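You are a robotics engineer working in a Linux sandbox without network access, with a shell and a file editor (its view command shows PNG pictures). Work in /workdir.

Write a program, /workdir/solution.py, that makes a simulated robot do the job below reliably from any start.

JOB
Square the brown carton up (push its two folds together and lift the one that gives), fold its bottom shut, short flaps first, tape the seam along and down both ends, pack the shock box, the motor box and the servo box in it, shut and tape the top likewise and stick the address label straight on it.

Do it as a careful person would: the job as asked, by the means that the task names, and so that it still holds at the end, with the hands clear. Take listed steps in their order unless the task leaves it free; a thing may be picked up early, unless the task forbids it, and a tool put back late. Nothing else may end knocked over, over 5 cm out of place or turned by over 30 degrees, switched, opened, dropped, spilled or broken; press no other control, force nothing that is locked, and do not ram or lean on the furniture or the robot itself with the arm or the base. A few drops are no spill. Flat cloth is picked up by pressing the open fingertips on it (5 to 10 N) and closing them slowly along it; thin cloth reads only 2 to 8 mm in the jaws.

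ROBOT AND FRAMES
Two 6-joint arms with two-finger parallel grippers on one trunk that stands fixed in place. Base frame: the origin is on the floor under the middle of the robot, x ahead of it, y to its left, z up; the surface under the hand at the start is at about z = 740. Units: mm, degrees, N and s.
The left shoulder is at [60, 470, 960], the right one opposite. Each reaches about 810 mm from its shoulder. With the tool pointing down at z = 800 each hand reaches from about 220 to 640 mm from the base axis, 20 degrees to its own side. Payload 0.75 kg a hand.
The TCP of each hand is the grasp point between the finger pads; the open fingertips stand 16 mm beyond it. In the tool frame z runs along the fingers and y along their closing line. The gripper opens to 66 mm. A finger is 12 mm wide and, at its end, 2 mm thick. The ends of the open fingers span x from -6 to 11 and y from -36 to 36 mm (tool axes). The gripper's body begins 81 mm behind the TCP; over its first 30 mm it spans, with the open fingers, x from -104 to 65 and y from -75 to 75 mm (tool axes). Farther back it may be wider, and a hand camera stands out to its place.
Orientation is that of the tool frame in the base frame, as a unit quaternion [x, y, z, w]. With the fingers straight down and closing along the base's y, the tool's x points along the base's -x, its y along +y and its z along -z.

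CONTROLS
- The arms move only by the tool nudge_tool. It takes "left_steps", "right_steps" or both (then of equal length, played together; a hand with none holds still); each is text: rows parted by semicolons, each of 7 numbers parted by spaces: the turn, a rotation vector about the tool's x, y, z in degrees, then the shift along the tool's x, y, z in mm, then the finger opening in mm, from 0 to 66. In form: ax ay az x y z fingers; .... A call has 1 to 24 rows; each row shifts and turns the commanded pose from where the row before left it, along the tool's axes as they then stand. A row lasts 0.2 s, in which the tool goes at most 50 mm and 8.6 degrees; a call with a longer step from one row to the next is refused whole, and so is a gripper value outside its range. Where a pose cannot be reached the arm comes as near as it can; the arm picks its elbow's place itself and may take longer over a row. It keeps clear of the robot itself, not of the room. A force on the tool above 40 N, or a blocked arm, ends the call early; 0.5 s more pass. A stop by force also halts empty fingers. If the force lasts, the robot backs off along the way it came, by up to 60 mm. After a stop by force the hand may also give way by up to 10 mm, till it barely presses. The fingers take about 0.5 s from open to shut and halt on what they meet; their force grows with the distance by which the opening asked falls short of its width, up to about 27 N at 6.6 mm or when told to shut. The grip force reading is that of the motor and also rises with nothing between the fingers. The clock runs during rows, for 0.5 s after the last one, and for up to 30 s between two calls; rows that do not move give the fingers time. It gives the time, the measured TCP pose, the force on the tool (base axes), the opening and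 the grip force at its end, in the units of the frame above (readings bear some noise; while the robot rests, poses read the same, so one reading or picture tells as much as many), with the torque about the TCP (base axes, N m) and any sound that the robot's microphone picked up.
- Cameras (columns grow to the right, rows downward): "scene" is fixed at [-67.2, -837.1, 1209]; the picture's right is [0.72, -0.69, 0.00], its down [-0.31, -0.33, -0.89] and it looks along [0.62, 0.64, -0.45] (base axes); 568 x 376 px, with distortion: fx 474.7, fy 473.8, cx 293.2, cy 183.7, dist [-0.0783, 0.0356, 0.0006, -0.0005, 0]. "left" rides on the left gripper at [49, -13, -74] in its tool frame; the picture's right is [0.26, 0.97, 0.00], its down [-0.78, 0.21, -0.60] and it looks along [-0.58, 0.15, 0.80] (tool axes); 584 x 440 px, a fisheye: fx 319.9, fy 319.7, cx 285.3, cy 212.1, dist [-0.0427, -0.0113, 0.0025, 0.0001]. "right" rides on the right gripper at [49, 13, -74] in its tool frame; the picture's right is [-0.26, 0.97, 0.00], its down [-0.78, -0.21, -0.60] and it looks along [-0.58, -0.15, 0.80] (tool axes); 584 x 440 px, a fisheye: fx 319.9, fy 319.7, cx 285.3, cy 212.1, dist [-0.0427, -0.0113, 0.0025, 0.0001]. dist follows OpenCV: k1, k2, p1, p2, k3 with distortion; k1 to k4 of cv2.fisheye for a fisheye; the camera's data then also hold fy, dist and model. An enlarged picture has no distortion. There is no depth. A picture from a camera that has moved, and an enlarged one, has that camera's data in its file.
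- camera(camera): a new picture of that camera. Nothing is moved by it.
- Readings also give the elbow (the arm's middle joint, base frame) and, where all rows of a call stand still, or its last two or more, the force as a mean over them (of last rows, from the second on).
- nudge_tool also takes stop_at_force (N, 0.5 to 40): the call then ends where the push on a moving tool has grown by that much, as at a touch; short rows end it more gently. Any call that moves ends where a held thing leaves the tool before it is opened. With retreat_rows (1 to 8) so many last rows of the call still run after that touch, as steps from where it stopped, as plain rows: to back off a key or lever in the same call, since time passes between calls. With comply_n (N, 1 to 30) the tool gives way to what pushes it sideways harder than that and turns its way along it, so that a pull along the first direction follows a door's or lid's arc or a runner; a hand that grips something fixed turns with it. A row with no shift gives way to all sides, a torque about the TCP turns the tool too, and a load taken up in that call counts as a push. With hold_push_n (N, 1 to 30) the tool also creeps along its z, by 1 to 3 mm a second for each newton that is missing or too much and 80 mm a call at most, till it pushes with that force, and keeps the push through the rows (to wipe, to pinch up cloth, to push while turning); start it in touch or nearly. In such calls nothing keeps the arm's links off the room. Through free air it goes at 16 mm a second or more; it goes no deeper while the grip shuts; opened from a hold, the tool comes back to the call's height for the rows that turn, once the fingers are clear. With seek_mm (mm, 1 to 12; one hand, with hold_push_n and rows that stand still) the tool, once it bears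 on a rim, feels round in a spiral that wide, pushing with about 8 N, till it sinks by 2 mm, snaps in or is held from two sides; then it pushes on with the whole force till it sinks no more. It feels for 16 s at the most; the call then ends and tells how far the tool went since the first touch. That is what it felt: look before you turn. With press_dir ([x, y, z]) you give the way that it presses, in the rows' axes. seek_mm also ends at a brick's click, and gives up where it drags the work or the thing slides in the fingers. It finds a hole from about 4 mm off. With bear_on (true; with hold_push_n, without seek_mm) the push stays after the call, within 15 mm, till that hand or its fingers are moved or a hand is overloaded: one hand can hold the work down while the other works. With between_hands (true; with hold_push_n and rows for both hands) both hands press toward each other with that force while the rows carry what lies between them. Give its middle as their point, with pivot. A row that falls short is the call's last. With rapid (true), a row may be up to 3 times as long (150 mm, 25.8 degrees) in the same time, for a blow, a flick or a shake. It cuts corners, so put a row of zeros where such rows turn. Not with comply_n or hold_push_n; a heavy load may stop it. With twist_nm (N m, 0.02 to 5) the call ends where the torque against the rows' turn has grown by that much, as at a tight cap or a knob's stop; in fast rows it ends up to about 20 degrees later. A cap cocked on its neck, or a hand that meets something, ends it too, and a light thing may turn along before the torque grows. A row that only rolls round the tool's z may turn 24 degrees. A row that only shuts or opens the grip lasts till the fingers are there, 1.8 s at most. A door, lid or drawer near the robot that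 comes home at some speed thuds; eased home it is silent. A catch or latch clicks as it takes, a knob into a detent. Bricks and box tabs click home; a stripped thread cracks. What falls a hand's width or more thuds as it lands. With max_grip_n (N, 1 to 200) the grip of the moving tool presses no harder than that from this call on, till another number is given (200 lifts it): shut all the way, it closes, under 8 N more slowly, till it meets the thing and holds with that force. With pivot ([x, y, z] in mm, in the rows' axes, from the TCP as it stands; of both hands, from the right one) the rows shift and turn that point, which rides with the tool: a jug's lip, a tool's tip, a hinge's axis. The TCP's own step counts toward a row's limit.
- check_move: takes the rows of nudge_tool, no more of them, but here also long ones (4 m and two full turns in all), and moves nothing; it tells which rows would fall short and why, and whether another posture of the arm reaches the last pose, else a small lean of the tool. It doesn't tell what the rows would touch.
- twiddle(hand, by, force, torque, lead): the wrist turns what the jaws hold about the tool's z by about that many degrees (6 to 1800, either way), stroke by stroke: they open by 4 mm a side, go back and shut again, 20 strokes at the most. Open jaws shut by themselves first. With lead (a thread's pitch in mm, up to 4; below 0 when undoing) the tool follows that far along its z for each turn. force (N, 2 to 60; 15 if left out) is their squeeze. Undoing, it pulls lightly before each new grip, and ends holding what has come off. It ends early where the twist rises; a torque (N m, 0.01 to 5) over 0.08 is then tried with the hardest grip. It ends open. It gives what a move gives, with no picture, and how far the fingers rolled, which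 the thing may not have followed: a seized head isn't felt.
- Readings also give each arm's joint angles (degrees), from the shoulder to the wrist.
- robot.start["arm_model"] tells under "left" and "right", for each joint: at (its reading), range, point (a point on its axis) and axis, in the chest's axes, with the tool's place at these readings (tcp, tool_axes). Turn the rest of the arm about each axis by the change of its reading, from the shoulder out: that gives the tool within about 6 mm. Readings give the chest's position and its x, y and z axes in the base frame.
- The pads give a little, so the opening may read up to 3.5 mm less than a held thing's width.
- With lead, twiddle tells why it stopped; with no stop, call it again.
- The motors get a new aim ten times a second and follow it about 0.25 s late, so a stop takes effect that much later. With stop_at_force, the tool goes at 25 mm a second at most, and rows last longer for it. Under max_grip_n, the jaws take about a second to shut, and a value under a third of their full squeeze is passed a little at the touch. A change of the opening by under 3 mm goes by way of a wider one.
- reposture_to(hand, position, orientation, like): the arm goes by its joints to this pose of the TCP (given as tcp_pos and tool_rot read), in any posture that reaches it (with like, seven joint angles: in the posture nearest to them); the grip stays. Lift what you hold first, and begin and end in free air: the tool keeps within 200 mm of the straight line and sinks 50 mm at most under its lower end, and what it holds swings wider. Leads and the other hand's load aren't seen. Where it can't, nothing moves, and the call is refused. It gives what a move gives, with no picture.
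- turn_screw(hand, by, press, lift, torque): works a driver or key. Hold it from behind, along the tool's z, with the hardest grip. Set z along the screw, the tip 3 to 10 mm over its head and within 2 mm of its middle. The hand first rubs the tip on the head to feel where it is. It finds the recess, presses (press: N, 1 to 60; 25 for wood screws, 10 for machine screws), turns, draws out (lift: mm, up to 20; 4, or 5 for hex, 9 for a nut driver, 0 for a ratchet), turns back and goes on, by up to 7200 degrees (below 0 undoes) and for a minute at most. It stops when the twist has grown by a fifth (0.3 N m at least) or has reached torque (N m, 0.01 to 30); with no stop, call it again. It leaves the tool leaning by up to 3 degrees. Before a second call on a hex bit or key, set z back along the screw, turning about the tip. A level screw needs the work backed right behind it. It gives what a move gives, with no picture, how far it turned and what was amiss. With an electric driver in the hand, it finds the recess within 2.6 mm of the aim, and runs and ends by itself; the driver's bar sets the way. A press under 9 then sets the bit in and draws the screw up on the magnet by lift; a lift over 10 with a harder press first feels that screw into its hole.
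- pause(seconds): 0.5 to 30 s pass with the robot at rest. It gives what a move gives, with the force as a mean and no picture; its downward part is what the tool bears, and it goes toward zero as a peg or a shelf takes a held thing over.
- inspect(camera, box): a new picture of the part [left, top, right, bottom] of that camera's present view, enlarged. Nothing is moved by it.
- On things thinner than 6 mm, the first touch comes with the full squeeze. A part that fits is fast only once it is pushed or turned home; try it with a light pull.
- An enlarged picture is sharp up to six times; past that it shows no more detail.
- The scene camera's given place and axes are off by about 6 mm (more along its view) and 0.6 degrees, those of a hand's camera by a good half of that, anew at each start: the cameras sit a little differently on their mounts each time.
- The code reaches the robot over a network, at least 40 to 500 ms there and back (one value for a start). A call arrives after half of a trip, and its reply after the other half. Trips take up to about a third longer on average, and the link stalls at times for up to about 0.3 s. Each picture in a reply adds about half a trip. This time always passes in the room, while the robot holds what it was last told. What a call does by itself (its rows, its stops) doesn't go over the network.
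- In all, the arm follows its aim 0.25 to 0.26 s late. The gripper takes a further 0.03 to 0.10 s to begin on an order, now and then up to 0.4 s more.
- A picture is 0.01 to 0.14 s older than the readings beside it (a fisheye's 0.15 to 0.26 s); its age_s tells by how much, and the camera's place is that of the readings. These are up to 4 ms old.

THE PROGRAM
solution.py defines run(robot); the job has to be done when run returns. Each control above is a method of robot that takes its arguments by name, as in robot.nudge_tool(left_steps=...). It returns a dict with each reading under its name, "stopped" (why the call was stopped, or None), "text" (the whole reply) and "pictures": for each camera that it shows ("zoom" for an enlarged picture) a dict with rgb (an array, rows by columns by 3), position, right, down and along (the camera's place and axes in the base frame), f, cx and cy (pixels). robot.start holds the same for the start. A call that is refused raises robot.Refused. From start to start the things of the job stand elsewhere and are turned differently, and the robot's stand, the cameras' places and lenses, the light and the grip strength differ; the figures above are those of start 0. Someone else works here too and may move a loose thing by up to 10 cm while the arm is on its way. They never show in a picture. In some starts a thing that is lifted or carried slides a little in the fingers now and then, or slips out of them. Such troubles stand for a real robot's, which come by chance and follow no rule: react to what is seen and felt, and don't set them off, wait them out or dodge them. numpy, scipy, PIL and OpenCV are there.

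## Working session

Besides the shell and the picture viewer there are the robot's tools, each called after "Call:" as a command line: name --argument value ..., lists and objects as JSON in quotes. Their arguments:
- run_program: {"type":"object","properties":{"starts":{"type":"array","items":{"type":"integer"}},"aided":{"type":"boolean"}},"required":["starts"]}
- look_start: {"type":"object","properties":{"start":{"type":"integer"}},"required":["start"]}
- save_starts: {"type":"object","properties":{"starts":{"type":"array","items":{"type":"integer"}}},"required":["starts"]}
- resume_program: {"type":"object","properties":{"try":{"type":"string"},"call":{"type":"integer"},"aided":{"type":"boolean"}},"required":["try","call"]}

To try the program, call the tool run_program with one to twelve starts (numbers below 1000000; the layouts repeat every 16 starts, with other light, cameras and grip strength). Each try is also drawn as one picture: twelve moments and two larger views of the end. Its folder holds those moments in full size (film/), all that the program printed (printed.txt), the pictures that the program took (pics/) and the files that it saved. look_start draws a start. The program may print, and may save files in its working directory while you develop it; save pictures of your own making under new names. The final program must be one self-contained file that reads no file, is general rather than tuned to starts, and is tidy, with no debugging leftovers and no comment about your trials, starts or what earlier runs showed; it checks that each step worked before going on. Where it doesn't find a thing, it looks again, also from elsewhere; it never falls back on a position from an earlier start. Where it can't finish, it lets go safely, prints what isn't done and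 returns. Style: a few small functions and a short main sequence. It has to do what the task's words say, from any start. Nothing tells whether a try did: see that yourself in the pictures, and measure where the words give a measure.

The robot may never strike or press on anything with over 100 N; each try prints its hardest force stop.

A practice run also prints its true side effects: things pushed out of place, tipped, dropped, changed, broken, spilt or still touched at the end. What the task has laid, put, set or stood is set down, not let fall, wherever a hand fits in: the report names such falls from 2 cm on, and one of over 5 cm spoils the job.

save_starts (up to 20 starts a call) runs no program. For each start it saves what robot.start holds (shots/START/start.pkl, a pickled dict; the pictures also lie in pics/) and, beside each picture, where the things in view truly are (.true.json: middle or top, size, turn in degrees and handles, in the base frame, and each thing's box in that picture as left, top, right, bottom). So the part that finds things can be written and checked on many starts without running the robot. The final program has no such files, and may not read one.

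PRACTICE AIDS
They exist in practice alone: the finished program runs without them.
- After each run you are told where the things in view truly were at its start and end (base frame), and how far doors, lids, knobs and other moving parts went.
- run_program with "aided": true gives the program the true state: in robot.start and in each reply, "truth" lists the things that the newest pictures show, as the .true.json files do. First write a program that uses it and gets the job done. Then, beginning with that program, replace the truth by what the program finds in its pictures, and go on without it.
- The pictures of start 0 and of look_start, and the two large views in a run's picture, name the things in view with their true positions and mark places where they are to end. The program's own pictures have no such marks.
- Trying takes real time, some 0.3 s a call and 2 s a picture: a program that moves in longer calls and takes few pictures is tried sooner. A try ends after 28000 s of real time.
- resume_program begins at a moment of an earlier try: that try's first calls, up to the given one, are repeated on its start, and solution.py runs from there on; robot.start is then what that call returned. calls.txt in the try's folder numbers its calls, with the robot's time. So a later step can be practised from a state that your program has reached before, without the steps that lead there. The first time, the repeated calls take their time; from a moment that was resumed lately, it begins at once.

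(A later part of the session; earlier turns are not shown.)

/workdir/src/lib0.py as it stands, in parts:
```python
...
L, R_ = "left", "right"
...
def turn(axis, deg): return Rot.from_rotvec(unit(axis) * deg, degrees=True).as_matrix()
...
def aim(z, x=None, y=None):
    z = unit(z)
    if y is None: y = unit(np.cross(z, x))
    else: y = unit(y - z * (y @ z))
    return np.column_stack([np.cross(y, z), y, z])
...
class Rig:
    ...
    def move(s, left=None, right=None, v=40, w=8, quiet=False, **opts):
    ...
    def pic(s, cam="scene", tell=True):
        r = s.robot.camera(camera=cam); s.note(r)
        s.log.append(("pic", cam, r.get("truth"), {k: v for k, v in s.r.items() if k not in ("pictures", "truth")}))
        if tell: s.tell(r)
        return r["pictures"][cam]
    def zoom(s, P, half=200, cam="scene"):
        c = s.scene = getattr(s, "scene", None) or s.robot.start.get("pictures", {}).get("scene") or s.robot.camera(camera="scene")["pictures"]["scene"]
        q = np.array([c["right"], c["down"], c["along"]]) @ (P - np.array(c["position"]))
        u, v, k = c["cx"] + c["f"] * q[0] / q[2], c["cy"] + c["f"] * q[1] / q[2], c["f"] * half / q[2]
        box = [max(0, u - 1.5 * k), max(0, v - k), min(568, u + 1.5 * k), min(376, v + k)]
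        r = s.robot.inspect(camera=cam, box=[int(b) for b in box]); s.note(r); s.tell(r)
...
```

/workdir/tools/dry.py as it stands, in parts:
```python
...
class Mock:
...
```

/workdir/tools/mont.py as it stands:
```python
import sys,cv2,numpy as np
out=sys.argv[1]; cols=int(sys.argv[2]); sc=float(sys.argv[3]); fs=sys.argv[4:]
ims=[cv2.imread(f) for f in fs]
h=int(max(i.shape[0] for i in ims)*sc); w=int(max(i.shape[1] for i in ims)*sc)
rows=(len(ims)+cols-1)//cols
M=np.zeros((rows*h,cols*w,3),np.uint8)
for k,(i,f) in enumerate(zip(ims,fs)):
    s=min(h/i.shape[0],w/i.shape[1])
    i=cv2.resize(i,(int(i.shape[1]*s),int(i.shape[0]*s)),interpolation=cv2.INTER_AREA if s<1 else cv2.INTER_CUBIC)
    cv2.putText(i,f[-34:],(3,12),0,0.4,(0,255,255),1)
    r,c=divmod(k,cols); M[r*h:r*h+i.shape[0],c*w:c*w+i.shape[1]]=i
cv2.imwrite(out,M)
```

View /workdir/tmp/m.jpg

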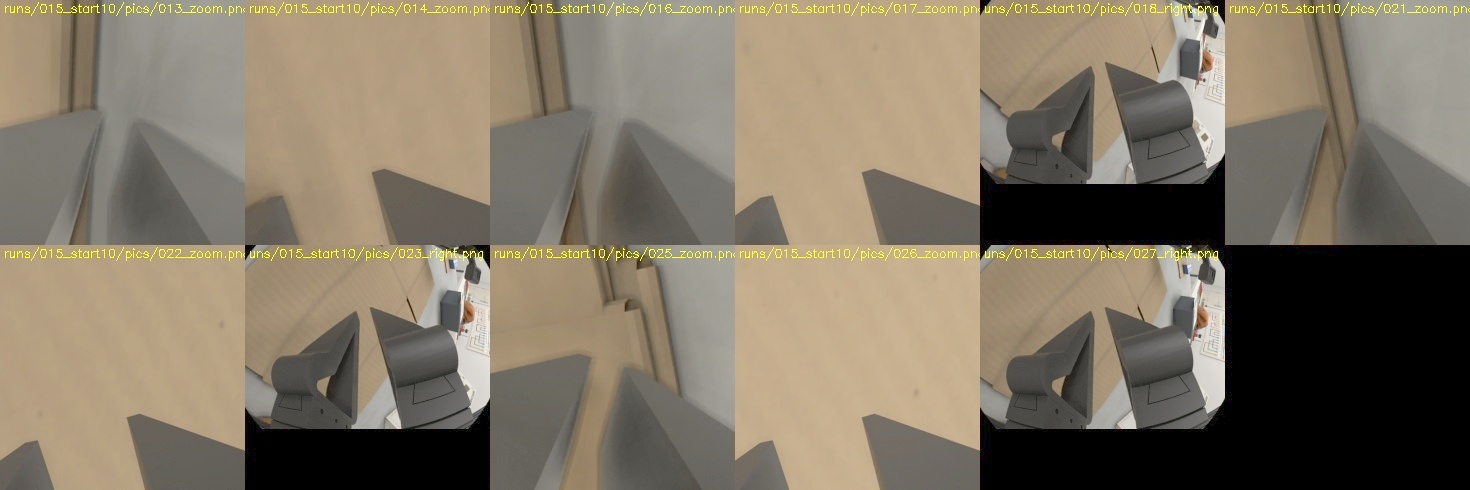

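```bash
cd /workdir; ls; ls src tools runs; cat src/lib0.py
```

```text
pics
runs
shots
solution.py
src
start0
tmp
tools
runs:
003_start0
003_start8
004_start0
005_start0
006_start6
007_start6
008_start6
009_start6
010_start6
011_start6
012_start10
014_start10
015_start10

src:
e1.py
lib0.py

tools:
cam0.py
dry.py
gam.py
last.sh
mont.py
stiff.py
top.py
import json, time, pickle
import cv2
import numpy as np
from scipy.spatial.transform import Rotation as Rot
np.set_printoptions(precision=1, suppress=True, linewidth=200)
X, Y, Z = np.eye(3)
L, R_ = "left", "right"
def unit(v): return np.asarray(v, float) / np.linalg.norm(v)
def turn(axis, deg): return Rot.from_rotvec(unit(axis) * deg, degrees=True).as_matrix()
def rotvec(R): return Rot.from_matrix(R).as_rotvec(degrees=True)
def aim(z, x=None, y=None):
    z = unit(z)
    if y is None: y = unit(np.cross(z, x))
    else: y = unit(y - z * (y @ z))
    return np.column_stack([np.cross(y, z), y, z])
DOWN = aim(-Z, x=-X)

SH = {L: np.array([60., 470, 960]), R_: np.array([60., -470, 960])}
SG = {L: -1, R_: 1}
R0 = np.column_stack([-Z, Y, X])
def fk(h, q):
    s = SG[h]; A = turn(Z, s * q[0]); B = A @ turn(Y, q[1]); C = B @ turn(Y, q[2] - 90)
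    R = C @ turn(X, s * q[3]) @ turn(Y, q[4]) @ turn(X, s * q[5]) @ R0
    e = SH[h] + B @ [59.55, 0, 300]; w = e + C @ [300, 0, 0]
    return w + 200 * R[:, 2], R, e, w
def ik(h, p, R, flip=1):
    s = SG[h]; w = p - 200 * R[:, 2] - SH[h]; d = np.linalg.norm(w)
    if d > 605: return None
    q1 = np.degrees(np.arctan2(w[1], w[0]))
    el = np.degrees(np.arccos((d * d - 305.85 ** 2 - 300 ** 2) / (2 * 305.85 * 300)))
    q2 = 90 - np.degrees(np.arcsin(w[2] / d) + np.arccos((d * d + 305.85 ** 2 - 300 ** 2) / (2 * d * 305.85))) - 11.23
    q3 = el + 11.23
    a, b, c = Rot.from_matrix((turn(Z, q1) @ turn(Y, q2 + q3 - 90)).T @ R @ R0.T).as_euler("XYX", degrees=True)
    if flip < 0: a, b, c = (a + 360) % 360 - 180, -b, (c + 360) % 360 - 180
    return np.array([s * q1, q2, q3, s * a, b, s * c])
def reach(h, p, R): return np.linalg.norm(p - 200 * R[:, 2] - SH[h])
def lean(h, p, R, most=580):
    ax = np.cross(R[:, 2], p - SH[h])
    for d in range(0, 90):
        if reach(h, p, turn(ax, d) @ R) < most: break
    return turn(ax, d) @ R

def grid(lo, hi, step=14):
    ax = [np.linspace(a, b, max(2, int(np.ceil((b - a) / step)) + 1)) for a, b in zip(lo, hi)]
    return np.stack(np.meshgrid(*ax), -1).reshape(-1, 3)
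BODY = {"rail": grid([-32, -75, -96], [20, 75, -72]), "cam": grid([20, -24, -90], [65, 24, -66]),
        "housing": grid([-104, -22, -132], [-62, 22, -92]), "neck": grid([-62, -15, -130], [-30, 15, -110]),
        "motor": grid([-32, -24, -150], [20, 24, -96]), "wrist": grid([-28, -28, -225], [28, 28, -150])}
def hand_points(h, p, R, g):
    parts = dict(BODY)
    f = []
    for d in np.linspace(0, 88, 10):
        k = min(d, 65) / 65
        for x in (-3 - 27 * k, 3, 9 + 23 * k):
            for y in (g / 2 + 5 * k, g / 2 + 2 + 24 * k): f += [[x, y, 16 - d], [x, -y, 16 - d]]
    parts["finger"] = np.array(f)
    parts = {k: v @ R.T + p for k, v in parts.items()}
    q = ik(h, p, R)
    if q is not None:
        _, _, e, w = fk(h, q)
        parts["forearm"] = grid([-25, -25, 0], [25, 25, 300], 25) @ aim(w - e, x=-Z + 1e-3 * X).T + e
    return parts
def box_dist(P, c, R, size):
    d = abs((P - c) @ R) - np.array(size) / 2
    return (np.linalg.norm(np.maximum(d, 0), axis=1) + np.minimum(d.max(1), 0)).min()

class Rig:
    def __init__(s, robot):
        s.robot = robot; s.r = robot.start; s.log = []; s.truth = {}
        if "left_tcp_pos" not in s.r: s.r = robot.pause(seconds=0.5)
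        s.cmd = {h: s.pose(h) for h in (L, R_)}
        s.grip = {h: (0 if s.r[h + "_grasp_force"] > 8 else min(66, max(0, s.r[h + "_grip_width"]))) for h in (L, R_)}
        s.note(robot.start)
    def note(s, r):
        if r.get("pictures"):
            for t in r.get("truth", []): s.truth[t["name"].replace("brown carton ", "")] = t
    def pose(s, h): return np.array(s.r[h + "_tcp_pos"], float), Rot.from_quat(s.r[h + "_tool_rot"]).as_matrix()
    def force(s, h): return np.array(s.r[h + "_force"])
    def move(s, left=None, right=None, v=40, w=8, quiet=False, **opts):
        paths = {h: (p if isinstance(p, list) else [p]) for h, p in ((L, left), (R_, right)) if p is not None}
        n = max(len(p) for p in paths.values())
        cur = {h: (*s.cmd[h], s.grip[h]) for h in paths}
        seq = []
        for k in range(n):
            tgt = {}
            for h, p in paths.items():
                q = tuple(p[min(k, len(p) - 1)]) + (None, None)
                tgt[h] = tuple(cur[h][i] if q[i] is None else q[i] for i in range(3))
            m = max(1, *[int(np.ceil(max(np.linalg.norm(tgt[h][0] - cur[h][0]) / v, np.linalg.norm(rotvec(cur[h][1].T @ tgt[h][1])) / w) - 1e-6)) for h in paths])
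            for i in range(1, m + 1):
                seq.append({h: (cur[h][0] + (tgt[h][0] - cur[h][0]) * i / m, cur[h][1] @ Rot.from_rotvec(rotvec(cur[h][1].T @ tgt[h][1]) * i / m, degrees=True).as_matrix(), tgt[h][2]) for h in paths})
            cur = tgt
        for k in range(0, len(seq), 24):
            args = {}
            for h in paths:
                p, R = s.cmd[h]; rows = []
                for st in seq[k:k + 24]:
                    p2, R2, g = st[h]
                    rows.append(" ".join(f"{x:.3f}" for x in [*rotvec(R.T @ R2), *(R.T @ (p2 - p)), g])); p, R = p2, R2
                args[h + "_steps"] = ";".join(rows); s.cmd[h] = (p, R); s.grip[h] = g
            s.r = s.robot.nudge_tool(**args, **opts)
            s.log.append((dict(s.cmd), {k: v for k, v in s.r.items() if k not in ("pictures", "truth")}, opts, list(paths)))
            if not quiet or s.r["stopped"] or "out of reach" in s.r["text"]: s.show(paths)
            if s.r["stopped"] or "out of reach" in s.r["text"] or "hold_push_n" in opts:
                for h in paths: s.cmd[h] = s.pose(h)
                break
        return s.r["stopped"]
    def show(s, hs=(L, R_)):
        extra = [l for l in s.r["text"].split("\n") if not l.startswith(("left_", "right_", "chest", "clock", "left joints", "right joints", "stops so"))]
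        for h in hs:
            p, R = s.pose(h)
            print(f"{s.r['clock']:.0f}s {h[0]} p{p} e{p - s.cmd[h][0]} r{rotvec(R @ s.cmd[h][1].T)} F{s.force(h)} g{s.r[h + '_grip_width']}/{s.r[h + '_grasp_force']} q{np.round(np.delete(s.r[h + '_joint angles'], 2)).astype(int)}", *extra); extra = []
    def pic(s, cam="scene", tell=True):
        r = s.robot.camera(camera=cam); s.note(r)
        s.log.append(("pic", cam, r.get("truth"), {k: v for k, v in s.r.items() if k not in ("pictures", "truth")}))
        if tell: s.tell(r)
        return r["pictures"][cam]
    def zoom(s, P, half=200, cam="scene"):
        c = s.scene = getattr(s, "scene", None) or s.robot.start.get("pictures", {}).get("scene") or s.robot.camera(camera="scene")["pictures"]["scene"]
        q = np.array([c["right"], c["down"], c["along"]]) @ (P - np.array(c["position"]))
        u, v, k = c["cx"] + c["f"] * q[0] / q[2], c["cy"] + c["f"] * q[1] / q[2], c["f"] * half / q[2]
        box = [max(0, u - 1.5 * k), max(0, v - k), min(568, u + 1.5 * k), min(376, v + k)]
        r = s.robot.inspect(camera=cam, box=[int(b) for b in box]); s.note(r); s.tell(r)
    def tell(s, r):
        out = []
        for t in sorted(r.get("truth", []), key=lambda t: t["name"]):
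            n = t["name"].replace("brown carton ", "")
            if "now" in t: out.append("".join(w[0] for w in n.split()) + f"={round(t['now'])}")
            elif n in ("brown carton", "red tape gun") or "tape" in n: out.append(f"{n.split()[-1]}{np.array(t.get('centre'), int)} y{t.get('yaw')} t{t.get('tilt')}")
            elif n == "inside": out.append(f"in{np.array(t.get('top'), int)}")
        print("   T:", *[o for o in out if o not in getattr(s, "told", {}).values()])
        s.told = {**getattr(s, "told", {}), **{o[:3]: o for o in out}}
    def save(s): pickle.dump(s.log, open("log.pkl", "wb"))

def run(robot):
    g = Rig(robot)
    try: main(g)
    finally: g.save(); print(" " * 2100)

KJ = np.array([1.1, 6.0, 4.0, 1.2, 1.1, 0.2])
def jac(h, q):
    p, R, _, _ = fk(h, q); J = []
    for d in np.eye(6) * 0.01:
        p2, R2, _, _ = fk(h, q + d); J.append(np.r_[(p2 - p) / 1000 / np.radians(.01), rotvec(R2 @ R.T) / .01])
    return np.array(J).T
def pushing(h, p, R, F):
    q = ik(h, p, R)
    return fk(h, q + jac(h, q)[:3].T @ F / KJ)[:2]
```

```bash
cd /workdir; cat src/e1.py; cat tools/last.sh; cat tools/dry.py; cat shots/10/pics/*scene*.true.json | head -150
```

```text
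def main(g):
    c=np.array([389,-179,740.]);u=-turn(Z,-93)@X; a=np.cross(u,Z)
    RL=aim(-Z-0.8*u,x=-a); RR=aim(-Z+0.8*u,x=-a)
    def at(R,tip,gap,sgn):   # pose that puts the lower finger's tip at tip
        return tip-R@[3,sgn*(gap/2+2),16]
    fl=c+u*107; fr=c-u*257
    g.move((g.cmd[L][0],RL,4),(fr-u*20+Z*150,RR,10),quiet=1)
    g.move((fl+u*25+Z*150,RL),quiet=1)
    for gl,gr in ((4,11),):
        pl=at(RL,fl+u*(gl+4)*.78,gl,1); pr=at(RR,fr-u*(gr+4)*.78,gr,-1)
        g.move((pl+u*15+Z*30,RL,gl),(pr-u*15+Z*30,RR,gr),quiet=1)
        g.move((pl+u*15,),(pr-u*15-Z*4,),v=8)
        g.move(pushing(L,pl+Z*2,RL,-u*8),pushing(R_,pr-Z*2,RR,u*8),v=5)
        g.robot.inspect(camera=L,box=[240,95,320,175]); g.robot.inspect(camera=R_,box=[255,95,335,175])
        pl=g.pose(L)[0]; pr=g.pose(R_)[0]
        for f,h in ((14,20),(22,25),(28,25)):
            g.move(pushing(L,pl,RL,-u*f),pushing(R_,pr+Z*h,RR,u*f),v=5)
            g.robot.inspect(camera=L,box=[240,95,320,175]); g.robot.inspect(camera=R_,box=[255,95,335,175])
            g.pic(R_)
#!/bin/bash
# usage: last.sh [cols] [scale] [dir]
d=${3:-$(ls -d runs/* | sort | tail -1)}; echo $d; date
grep -v '^ *$' $d/printed.txt | cut -c1-330
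fs=$(ls $d/pics/*.png | grep -v '/000_')
[ -n "$fs" ] && python3 tools/mont.py tmp/m.jpg ${1:-4} ${2:-0.7} $fs
"""Kinematic dry run of solution.py: reports joint limits and near collisions with the loose things."""
import sys,json,pickle,io,contextlib; sys.path.insert(0,'.'); sys.path.insert(0,'src')
from lib0 import *
import solution
GUN={10:([465,-575,769],-2),6:([435,-467,769],-4),15:([503,-643,769],1)}
LIM=np.array([[-175,175],[-104,70],[12,178],[-175,175],[-105,126],[-175,175]])
class Mock:
    class Refused(Exception): pass
    def __init__(s,n,log=None):
        s.start=pickle.load(open(f'shots/{n}/start.pkl','rb')); T={}
        for c in ['scene','right','left']:
            for t in json.load(open(f'shots/{n}/pics/000_{c}.true.json'))['things']: T[t['name']]=t
        if n in GUN: T['red tape gun']=dict(name='red tape gun',centre=GUN[n][0],yaw=GUN[n][1],size=[307,125,58],tilt=0)
        if log: s.start.update(log)
        s.T=T; s.start['truth']=list(T.values()); s.n=0; s.out=[]
        s.P={h:(np.array(s.start[h+'_tcp_pos']),Rot.from_quat(s.start[h+'_tool_rot']).as_matrix()) for h in (L,R_)}
        s.q={h:np.delete(s.start[h+'_joint angles'],2) for h in (L,R_)}; s.g={L:66,R_:66}
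    def reply(s):
        r=dict(s.start); r['text']=''; r['stopped']=None
        for h in (L,R_):
            r[h+'_tcp_pos']=list(s.P[h][0]); r[h+'_tool_rot']=list(Rot.from_matrix(s.P[h][1]).as_quat()); r[h+'_joint angles']=list(np.insert(s.q[h],2,0)); r[h+'_grip_width']=s.g[h]
        return r
    def nudge_tool(s,left_steps=None,right_steps=None,**o):
        s.n+=1; w={}
        rows={h:[[float(x) for x in r.split()] for r in t.split(';')] for h,t in ((L,left_steps),(R_,right_steps)) if t}
        for k in range(len(next(iter(rows.values())))):
            for h in rows:
                r=rows[h][k]; p,R=s.P[h]; p,R=s.P[h]=(p+R@r[3:6],R@Rot.from_rotvec(r[:3],degrees=True).as_matrix()); s.g[h]=r[6]
                qs=[ik(h,p,R,f) for f in (1,-1)]
                if qs[0] is None: w[h,'STRETCH']=round(reach(h,p,R)); continue
                q=min(qs,key=lambda q:abs(q-s.q[h]).max())
                if abs(q-s.q[h]).max()>30: w[h,'JUMP']=np.round(q)
                s.q[h]=q
                if (q<LIM[:,0]+2).any() or (q>LIM[:,1]-2).any(): w[h,'LIMIT']=np.round(q)
                other=np.vstack(list(hand_points(L if h==R_ else R_,*s.P[L if h==R_ else R_],s.g[L if h==R_ else R_]).values()))
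                for part,P in hand_points(h,p,R,r[6]).items():
                    ds={n:box_dist(P,t['centre'],turn(Z,t['yaw']),t['size']) for n,t in s.T.items() if n in('label feeder','address label','shock box','motor box','servo box','red tape gun')}
                    if part!='finger': ds['table']=P[:,2].min()-740
                    if np.linalg.norm(s.P[L][0]-s.P[R_][0])<400: ds['hand']=np.linalg.norm(P[:,None]-other,axis=2).min()-5
                    for n,d in ds.items():
                        if d<10: w[h,part,n]=min(round(d),w.get((h,part,n),99))
        if w: s.out.append(f'call {s.n} {w}')
        return s.reply()
    def __getattr__(s,k):
        def f(**kw):
            s.n+=1; r=s.reply(); r['pictures']=dict(r['pictures'],zoom=r['pictures']['scene']); return r
        return f
m=Mock(int(sys.argv[1])); solution.Rig.save=lambda s:None
with contextlib.redirect_stdout(io.StringIO() if len(sys.argv)<3 else sys.stdout): solution.run(m)
print('\n'.join(m.out) or 'clear')
{"time_s": 0.0, "things": [{"name": "brown carton", "centre": [432.0, -230.0, 742.0], "size": [210.0, 101.0, 4.0], "yaw": -99.0, "tilt": 0, "foot_top_z": [740.0, 743.0]}, {"name": "shock box", "centre": [412.0, 208.0, 758.0], "size": [120.0, 42.0, 24.0], "yaw": -92.0, "tilt": 0, "foot_top_z": [746.0, 770.0], "box": [159, 192, 192, 208]}, {"name": "brown carton inside", "top": [388.0, -223.0, 818.0], "size": [198.0, 138.0], "yaw": -99.0}, {"name": "motor box", "centre": [330.0, 150.0, 767.0], "size": [76.0, 42.0, 42.0], "yaw": -92.0, "tilt": 0, "foot_top_z": [746.0, 788.0]}, {"name": "servo box", "centre": [334.0, 266.0, 762.0], "size": [62.0, 46.0, 32.0], "yaw": -92.0, "tilt": 0, "foot_top_z": [746.0, 778.0], "box": [148, 220, 162, 235]}, {"name": "address label", "centre": [536.0, 26.0, 815.0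], "size": [76.0, 114.0, 0.0], "yaw": -87.0, "tilt": 0, "foot_top_z": [814.0, 816.0], "box": [228, 129, 260, 173]}, {"name": "brown carton left bottom flap", "centre": [353.0, -187.0, 748.0], "handles": [[320.0, -206.0, 749.0]], "moves": "turns", "axis": [-0.16, -0.99, 0.03], "pivot": [391.0, -193.0, 748.0], "now": 0.0, "shut_open": [90.0, 0.0], "box": [297, 200, 349, 233]}, {"name": "brown carton front bottom flap", "centre": [345.0, -216.0, 742.0], "handles": [[321.0, -178.0, 742.0]], "moves": "turns", "axis": [0.16, 0.99, 0.0], "pivot": [382.0, -222.0, 742.0], "now": 0.0, "shut_open": [90.0, 0.0], "box": [297, 219, 360, 236]}, {"name": "brown carton left wall", "centre": [437.0, -201.0, 748.0], "moves": "turns", "axis": [-0.99, 0.16, 0.0], "pivot": [425.0, -275.0, 749.0], "now": 2.0, "shut_open": [90.0, 0.0], "box": [298, 167, 354, 205]}, {"name": "spares board", "centre": [370.0, 199.0, 743.0], "size": [220.0, 150.0, 6.0], "yaw": -92.0, "tilt": 0, "foot_top_z": [740.0, 746.0], "box": [148, 189, 227, 242]}, {"name": "brown carton back bottom flap", "centre": [321.0, -364.0, 751.0], "handles": [[286.0, -393.0, 751.0]], "moves": "turns", "axis": [-0.16, -0.99, 0.0], "pivot": [358.0, -370.0, 751.0], "now": 0.0, "shut_open": [90.0, 0.0], "box": [350, 215, 423, 238]}, {"name": "brown carton back wall", "centre": [408.0, -378.0, 751.0], "moves": "turns", "axis": [-0.99, 0.16, 0.0], "pivot": [392.0, -482.0, 749.0], "now": 178.0, "shut_open": [90.0, 0.0], "box": [369, 174, 427, 217]}, {"name": "brown carton left top flap", "centre": [521.0, -214.0, 748.0], "handles": [[550.0, -219.0, 748.0]], "moves": "turns", "axis": [0.16, 0.99, -0.03], "pivot": [483.0, -208.0, 748.0], "now": 0.0, "shut_open": [90.0, 0.0], "box": [304, 142, 354, 173]}, {"name": "brown carton front top flap",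 "centre": [520.0, -244.0, 742.0], "handles": [[550.0, -249.0, 742.0]], "moves": "turns", "axis": [-0.16, -0.99, 0.0], "pivot": [482.0, -238.0, 742.0], "now": 0.0, "shut_open": [90.0, 0.0], "box": [307, 141, 354, 173]}, {"name": "label feeder", "centre": [562.0, 28.0, 777.0], "size": [120.0, 118.0, 75.0], "yaw": -87.0, "tilt": 0, "foot_top_z": [740.0, 815.0], "box": [220, 119, 268, 166]}, {"name": "brown carton back top flap", "centre": [496.0, -392.0, 751.0], "handles": [[526.0, -397.0, 751.0]], "moves": "turns", "axis": [0.16, 0.99, 0.0], "pivot": [458.0, -386.0, 751.0], "now": 0.0, "shut_open": [90.0, 0.0], "box": [369, 149, 428, 181]}]}
```

View /workdir/start0/pics/000_scene.png

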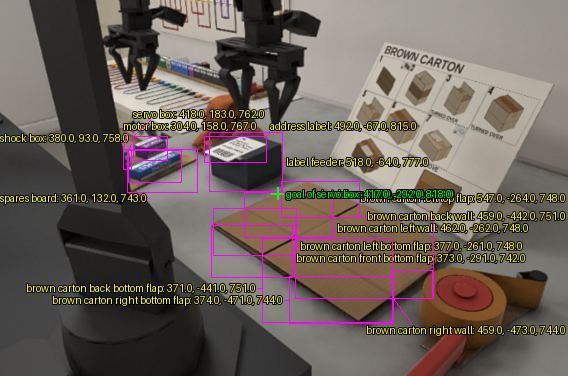

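```bash
cd /workdir; python3 tools/mont.py tmp/m.jpg 4 0.7 $(for i in 0 1 2 3 4 5 6 7 8 9 10 11 12 13 14 15; do echo shots/$i/pics/000_scene.png; done); ls runs/015_start10 runs/015_start10/*; cat runs/012_start10/calls.txt | cut -c1-200
```

```text
runs/015_start10/calls.txt
runs/015_start10/film.png
runs/015_start10/log.pkl
runs/015_start10/printed.txt
runs/015_start10/solution.py

runs/015_start10:
calls.txt
film
film.png
log.pkl
pics
printed.txt
solution.py

runs/015_start10/film:
00_0s.png
01_0s.png
02_7s.png
03_7s.png
04_12s.png
05_12s.png
06_18s.png
07_18s.png
08_25s.png
09_25s.png
10_30s.png
11_30s.png

runs/015_start10/pics:
013_zoom.json
013_zoom.png
014_zoom.json
014_zoom.png
016_zoom.json
016_zoom.png
017_zoom.json
017_zoom.png
018_right.json
018_right.png
021_zoom.json
021_zoom.png
022_zoom.json
022_zoom.png
023_right.json
023_right.png
025_zoom.json
025_zoom.png
026_zoom.json
026_zoom.png
027_right.json
027_right.png
1 1.9 s nudge_tool
2 4.1 s nudge_tool
3 6.6 s nudge_tool
4 8.2 s nudge_tool
5 8.5 s camera
6 11.9 s nudge_tool
7 13.7 s nudge_tool
8 15.3 s nudge_tool
9 16.9 s nudge_tool
10 19.1 s nudge_tool
11 19.4 s camera
12 19.9 s camera
13 23.0 s nudge_tool
14 23.3 s camera
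15 23.7 s camera
16 25.9 s nudge_tool
17 26.2 s camera
18 26.7 s camera
19 29.0 s nudge_tool
20 29.3 s camera
21 29.8 s camera
22 30.3 s inspect
```

View /workdir/tmp/m.jpg

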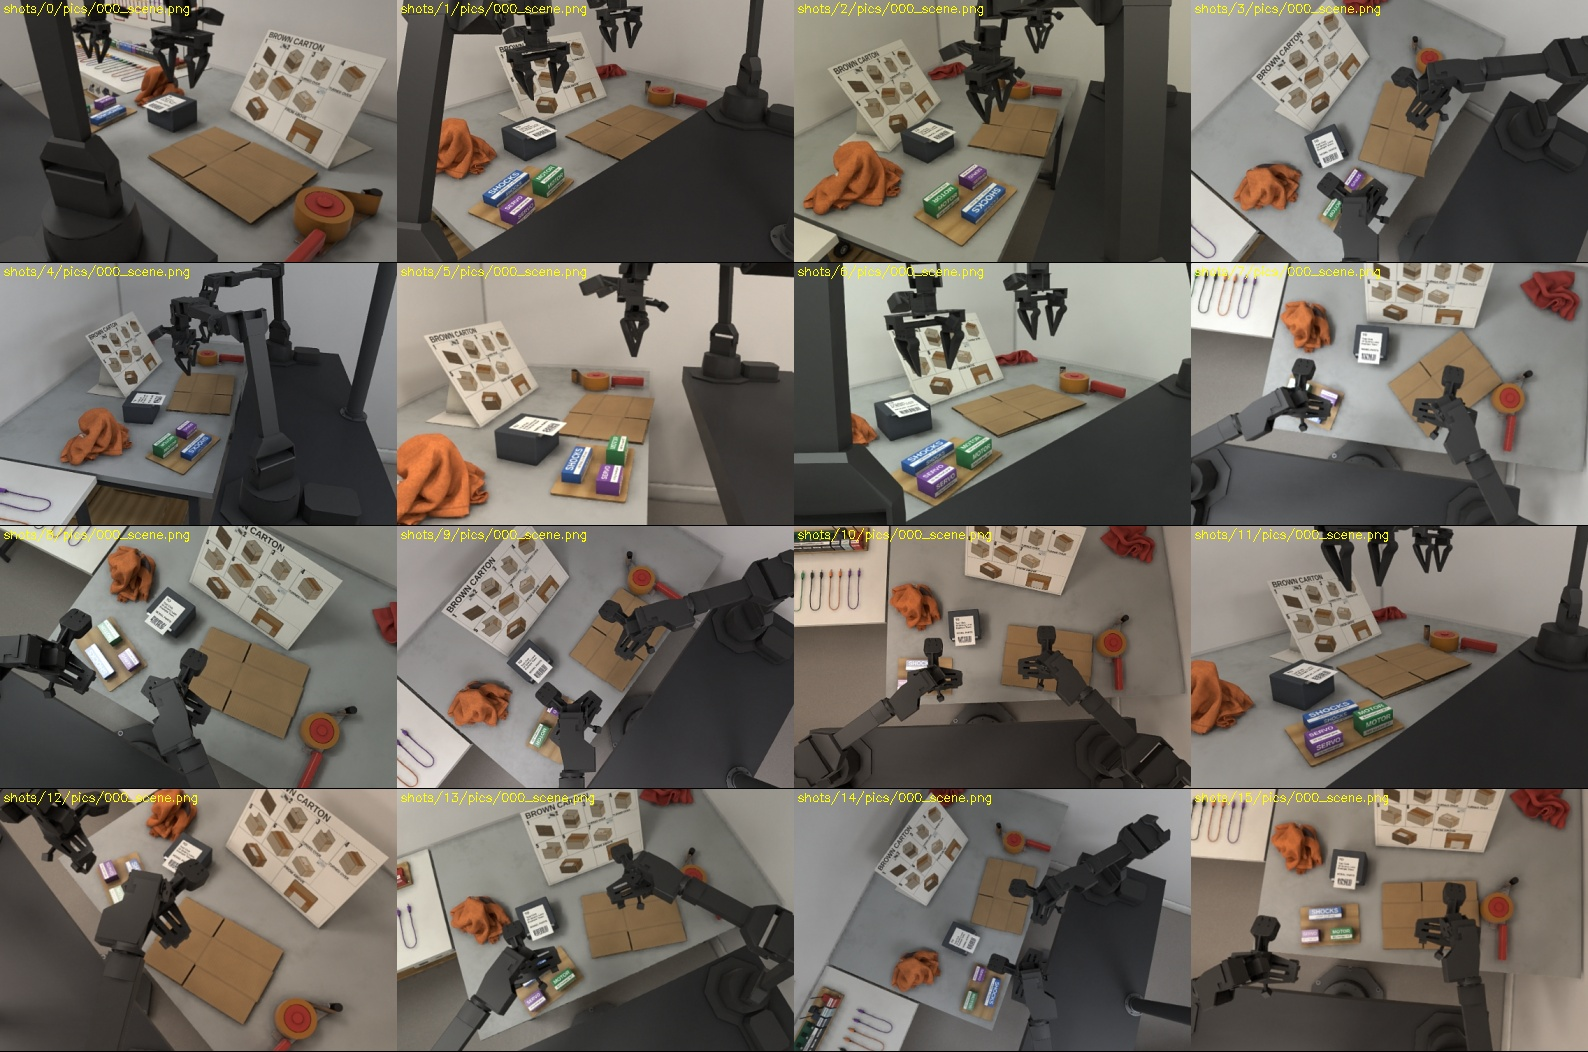

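```bash
cd /workdir; cat >> src/lib0.py <<'EOF'
def at(R, tip, gap=0, sgn=0):
    return tip - R @ [3, sgn * (gap / 2 + 2), 16]
def carton(g):
    t = g.truth["brown carton"]; c = np.array([*t["centre"][:2], 740.]); u = -turn(Z, t["yaw"]) @ X
    return c, u, np.cross(u, Z)
EOF
cat > src/e1.py <<'EOF'
def main(g):
    g.pic(); c,u,a=carton(g)
    P=lambda s,d,z: c+u*(107-s)+a*d+Z*z
    RL=aim(-Z-0.6*u,x=-Z)
    tilt=lambda t: aim(-Z+np.tan(np.radians(t))*a,x=u)
    R1,R2=tilt(28),tilt(43)
    g.move((at(RL,P(100,0,80)),RL,66),(at(R1,P(235,-145,80)),R1,0),quiet=1)
    g.move((at(RL,P(100,0,0)),),(at(R1,P(235,-145,0)),),v=15)
    g.move(right=(at(R1,P(235,-115,1)),),v=6)
    g.pic(R_)
    arc=[(at(R1,P(235,-42-75*np.cos(t),3+78*np.sin(t))),) for t in np.radians([10,20,30,40,50,60])]
    g.move(right=arc[:3],v=6); g.pic(R_)
    g.move(right=arc[3:],v=6); g.pic(R_)
    g.move(right=[(at(R2,P(235,-125,60)),R2)],v=10); g.pic(R_)
    g.move(right=[(at(R2,P(200,-115,20)),R2),(at(R2,P(200,-70,5)),R2),(at(R2,P(200,-38,0)),R2)],v=8); g.pic(R_); g.zoom(c)
    g.move(left=(at(RL,P(60,0,80)),),right=(at(R2,P(200,-42,-8)),R2),v=15)
    sg=1 if R2[2,1]<0 else -1
    for gs in ((6,12,18,24),(30,36,42,48,54,60,66)):
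        g.move(right=[(at(R2,P(200,-44,-8),w,sg),R2,w) for w in gs]); g.pic(R_)
    g.zoom(c)
EOF
cat src/lib0.py src/e1.py > solution.py; cat runs/010_start6/calls.txt | head -6
```

```text
1 2.1 s nudge_tool
2 4.1 s nudge_tool
3 6.8 s nudge_tool
4 8.5 s nudge_tool
5 8.8 s inspect
6 12.2 s nudge_tool
```

Call:
resume_program --try "runs/010_start6" --call 4 --aided true

```text
start 6: the program ran to its end; ended at 28 s after 21 calls; force stops 0; side effects: none; picture: runs/016_start6/film.png
truly, at the start (base frame, mm): brown carton middle [503.0, -113.0, 742.0], turned -97.0 degrees; shock box middle [409.0, 196.0, 758.0], turned -77.0 degrees; brown carton inside top [459.0, -108.0, 818.0], turned -97.0 degrees; motor box middle [344.0, 120.0, 767.0], turned -77.0 degrees; servo box middle [319.0, 233.0, 762.0], turned -77.0 degrees; address label middle [585.0, 154.0, 815.0], turned -96.0 degrees; spares board middle [370.0, 177.0, 743.0], turned -77.0 degrees; brown carton left bottom flap middle [423.0, -73.0, 748.0], turned to 0.0 degrees (shut 90.0, open 0.0); brown carton front bottom flap middle [415.0, -103.0, 742.0], turned to 0.0 degrees (shut 90.0, open 0.0); brown carton back bottom flap middle [398.0, -252.0, 751.0], turned to 0.0 degrees (shut 90.0, open 0.0); brown carton left wall middle [507.0, -83.0, 748.0], turned to 2.0 degrees (shut 90.0, open 0.0); label feeder middle [611.0, 151.0, 777.0], turned -96.0 degrees; brown carton right bottom flap middle [398.0, -282.0, 744.0], turned to -0.0 degrees (shut 90.0, open 0.0); brown carton back wall middle [486.0, -262.0, 751.0], turned to 178.0 degrees (shut 90.0, open 0.0); brown carton left top flap middle [591.0, -93.0, 748.0], turned to 0.0 degrees (shut 90.0, open 0.0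); brown carton front top flap middle [592.0, -124.0, 742.0], turned to 0.0 degrees (shut 90.0, open 0.0)
truly, at the end (base frame, mm): brown carton middle [422.0, -100.0, 742.0], turned -91.0 degrees; shock box middle [409.0, 196.0, 758.0], turned -77.0 degrees; brown carton inside top [377.0, -99.0, 818.0], turned -91.0 degrees; motor box middle [344.0, 120.0, 767.0], turned -77.0 degrees; servo box middle [319.0, 233.0, 762.0], turned -77.0 degrees; address label middle [585.0, 154.0, 815.0], turned -96.0 degrees; brown carton back bottom flap middle [331.0, -249.0, 751.0], turned to 0.0 degrees (shut 90.0, open 0.0); brown carton left wall middle [422.0, -70.0, 748.0], turned to 2.0 degrees (shut 90.0, open 0.0); brown carton right bottom flap middle [335.0, -279.0, 744.0], turned to -0.0 degrees (shut 90.0, open 0.0); brown carton left bottom flap middle [337.0, -69.0, 748.0], turned to 0.0 degrees (shut 90.0, open 0.0); brown carton left top flap middle [507.0, -70.0, 748.0], turned to 0.0 degrees (shut 90.0, open 0.0); brown carton front bottom flap middle [333.0, -99.0, 742.0], turned to 0.1 degrees (shut 90.0, open 0.0); brown carton front top flap middle [511.0, -101.0, 742.0], turned to 0.0 degrees (shut 90.0, open 0.0); brown carton back wall middle [420.0, -250.0, 751.0], turned to 178.0 degrees (shut 90.0, open 0.0); brown carton back top flap middle [509.0, -251.0, 751.0], turned to 0.0 degrees (shut 90.0, open 0.0); spares board middle [370.0, 177.0, 743.0], turned -77.0 degrees
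truly, parts that move: brown carton left bottom flap turns from 90 (shut) to 0 (open) degrees: 0 at the start, 0 to 0 on the way, 0 at the end; brown carton front bottom flap turns from 90 (shut) to 0 (open) degrees: 0 at the start, 0 to 0.1 on the way, 0.1 at the end; brown carton back bottom flap turns from 90 (shut) to 0 (open) degrees: 0 at the start, 0 to 0 on the way, 0 at the end; brown carton left wall turns from 90 (shut) to 0 (open) degrees: 2 at the start, 2 to 2 on the way, 2 at the end; brown carton right bottom flap turns from 90 (shut) to 0 (open) degrees: -0 at the start, -0 to -0 on the way, -0 at the end; brown carton back wall turns from 90 (shut) to 0 (open) degrees: 178 at the start, 178 to 178 on the way, 178 at the end; brown carton left top flap turns from 90 (shut) to 0 (open) degrees: 0 at the start, 0 to 0 on the way, 0 at the end; brown carton front top flap turns from 90 (shut) to 0 (open) degrees: 0 at the start, 0 to 0 on the way, 0 at the end
as the arm can: row 1 (row 1: joint 6 at its end (1 is at the shoulder); short by 34.0 mm and 7.0 degrees)
   T:
27s r p[ 306.8 -225.   823. ] e[-84.2 -29.5  55.4] r[-2.8 17.9  9.4] F[-2.5 -4.   2.1] g30.0/0.1 q[ 56  10 134 -45  27 176] right hand out of reach, approached as far as the arm can: row 1 (row 1: joint 6 at its end (1 is at the shoulder); short by 33.0 mm and 7.0 degrees)
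   T:
   T:
```

```bash
cd /workdir; python3 - <<'EOF'
import re
s=open('tools/dry.py').read()
s=s.replace("m=Mock(int(sys.argv[1])); solution","""def state(arg):
    if arg.isdigit(): return Mock(int(arg))
    d,k=(arg.split(':')+['0'])[:2]; log=pickle.load(open(d+'/log.pkl','rb')); pics=[e for e in log if e[0]=='pic'][:int(k)+1 or None]
    m=Mock(int(d.split('start')[1])%16,pics[-1][3])
    for e in pics:
        for t in e[2]: m.T[t['name']]=t
    m.start['truth']=list(m.T.values()); return m
m=state(sys.argv[1]); solution""")
open('tools/dry.py','w').write(s)
EOF
sed -i 's/\*a,x=u)/*a,x=-u)/' src/e1.py; cat src/lib0.py src/e1.py > solution.py; python3 tools/dry.py runs/016_start6
```

```text
call 15 {('right', 'rail', 'table'): 5}
call 16 {('right', 'rail', 'table'): 9}
```

Call:
resume_program --try "runs/010_start6" --call 4 --aided true

```text
start 6: the program ran to its end; ended at 33 s after 21 calls; force stops 1, the hardest at 42 N; side effects: parcel back bottom is still touched; picture: runs/017_start6/film.png
truly, at the start (base frame, mm): brown carton middle [503.0, -113.0, 742.0], turned -97.0 degrees; shock box middle [409.0, 196.0, 758.0], turned -77.0 degrees; brown carton inside top [459.0, -108.0, 818.0], turned -97.0 degrees; motor box middle [344.0, 120.0, 767.0], turned -77.0 degrees; servo box middle [319.0, 233.0, 762.0], turned -77.0 degrees; address label middle [585.0, 154.0, 815.0], turned -96.0 degrees; spares board middle [370.0, 177.0, 743.0], turned -77.0 degrees; brown carton left bottom flap middle [423.0, -73.0, 748.0], turned to 0.0 degrees (shut 90.0, open 0.0); brown carton front bottom flap middle [415.0, -103.0, 742.0], turned to 0.0 degrees (shut 90.0, open 0.0); brown carton back bottom flap middle [398.0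, -252.0, 751.0], turned to 0.0 degrees (shut 90.0, open 0.0); brown carton left wall middle [507.0, -83.0, 748.0], turned to 2.0 degrees (shut 90.0, open 0.0); label feeder middle [611.0, 151.0, 777.0], turned -96.0 degrees; brown carton right bottom flap middle [398.0, -282.0, 744.0], turned to -0.0 degrees (shut 90.0, open 0.0); brown carton back wall middle [486.0, -262.0, 751.0], turned to 178.0 degrees (shut 90.0, open 0.0); brown carton left top flap middle [591.0, -93.0, 748.0], turned to 0.0 degrees (shut 90.0, open 0.0); brown carton front top flap middle [592.0, -124.0, 742.0], turned to 0.0 degrees (shut 90.0, open 0.0)
truly, at the end (base frame, mm): brown carton middle [449.0, -77.0, 742.0], turned -90.0 degrees; shock box middle [409.0, 196.0, 758.0], turned -77.0 degrees; brown carton inside top [405.0, -77.0, 818.0], turned -90.0 degrees; motor box middle [344.0, 120.0, 767.0], turned -77.0 degrees; servo box middle [319.0, 233.0, 762.0], turned -77.0 degrees; address label middle [585.0, 154.0, 815.0], turned -96.0 degrees; brown carton back bottom flap middle [362.0, -228.0, 750.0], turned to 0.4 degrees (shut 90.0, open 0.0); brown carton left wall middle [449.0, -47.0, 748.0], turned to 2.0 degrees (shut 90.0, open 0.0); brown carton back wall middle [451.0, -227.0, 751.0], turned to 178.0 degrees (shut 90.0, open 0.0); brown carton left bottom flap middle [364.0, -48.0, 748.0], turned to 0.0 degrees (shut 90.0, open 0.0); brown carton right bottom flap middle [366.0, -258.0, 744.0], turned to 0.0 degrees (shut 90.0, open 0.0); brown carton front bottom flap middle [361.0, -78.0, 742.0], turned to 0.2 degrees (shut 90.0, open 0.0); brown carton left top flap middle [534.0, -46.0, 748.0], turned to 0.0 degrees (shut 90.0, open 0.0); brown carton front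 top flap middle [538.0, -76.0, 742.0], turned to 0.0 degrees (shut 90.0, open 0.0); brown carton back top flap middle [539.0, -226.0, 751.0], turned to 0.0 degrees (shut 90.0, open 0.0); spares board middle [370.0, 177.0, 743.0], turned -77.0 degrees
truly, parts that move: brown carton left bottom flap turns from 90 (shut) to 0 (open) degrees: 0 at the start, 0 to 0 on the way, 0 at the end; brown carton front bottom flap turns from 90 (shut) to 0 (open) degrees: 0 at the start, 0 to 0.2 on the way, 0.2 at the end; brown carton back bottom flap turns from 90 (shut) to 0 (open) degrees: 0 at the start, 0 to 0.4 on the way, 0.4 at the end; brown carton left wall turns from 90 (shut) to 0 (open) degrees: 2 at the start, 2 to 2 on the way, 2 at the end; brown carton right bottom flap turns from 90 (shut) to 0 (open) degrees: -0 at the start, -0 to -0 on the way, 0 at the end; brown carton back wall turns from 90 (shut) to 0 (open) degrees: 178 at the start, 178 to 178 on the way, 178 at the end; brown carton left top flap turns from 90 (shut) to 0 (open) degrees: 0 at the start, 0 to 0 on the way, 0 at the end; brown carton front top flap turns from 90 (shut) to 0 (open) degrees: 0 at the start, 0 to 0 on the way, 0 at the end
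[ 0.2 -1.   0.2] g9.1/0.0 q[ 59  33 123 -96  38  56] stopped in row 2 (right hand): the force on the tool passed its limit at 42 N (the readings are from after the stop); the commanded pose is now the measured one
   T: carton[449 -77 742] y-90.0 t0 in[405 -77 818]
32s r p[ 394.1 -178.2  785.1] e[ 3.  11.3 17.5] r[ 0.9 -2.5  1.5] F[-6.1 -2.1 22.9] g63.8/0.0 q[ 56  30 121 -92  36  49]
   T:
   T:
```

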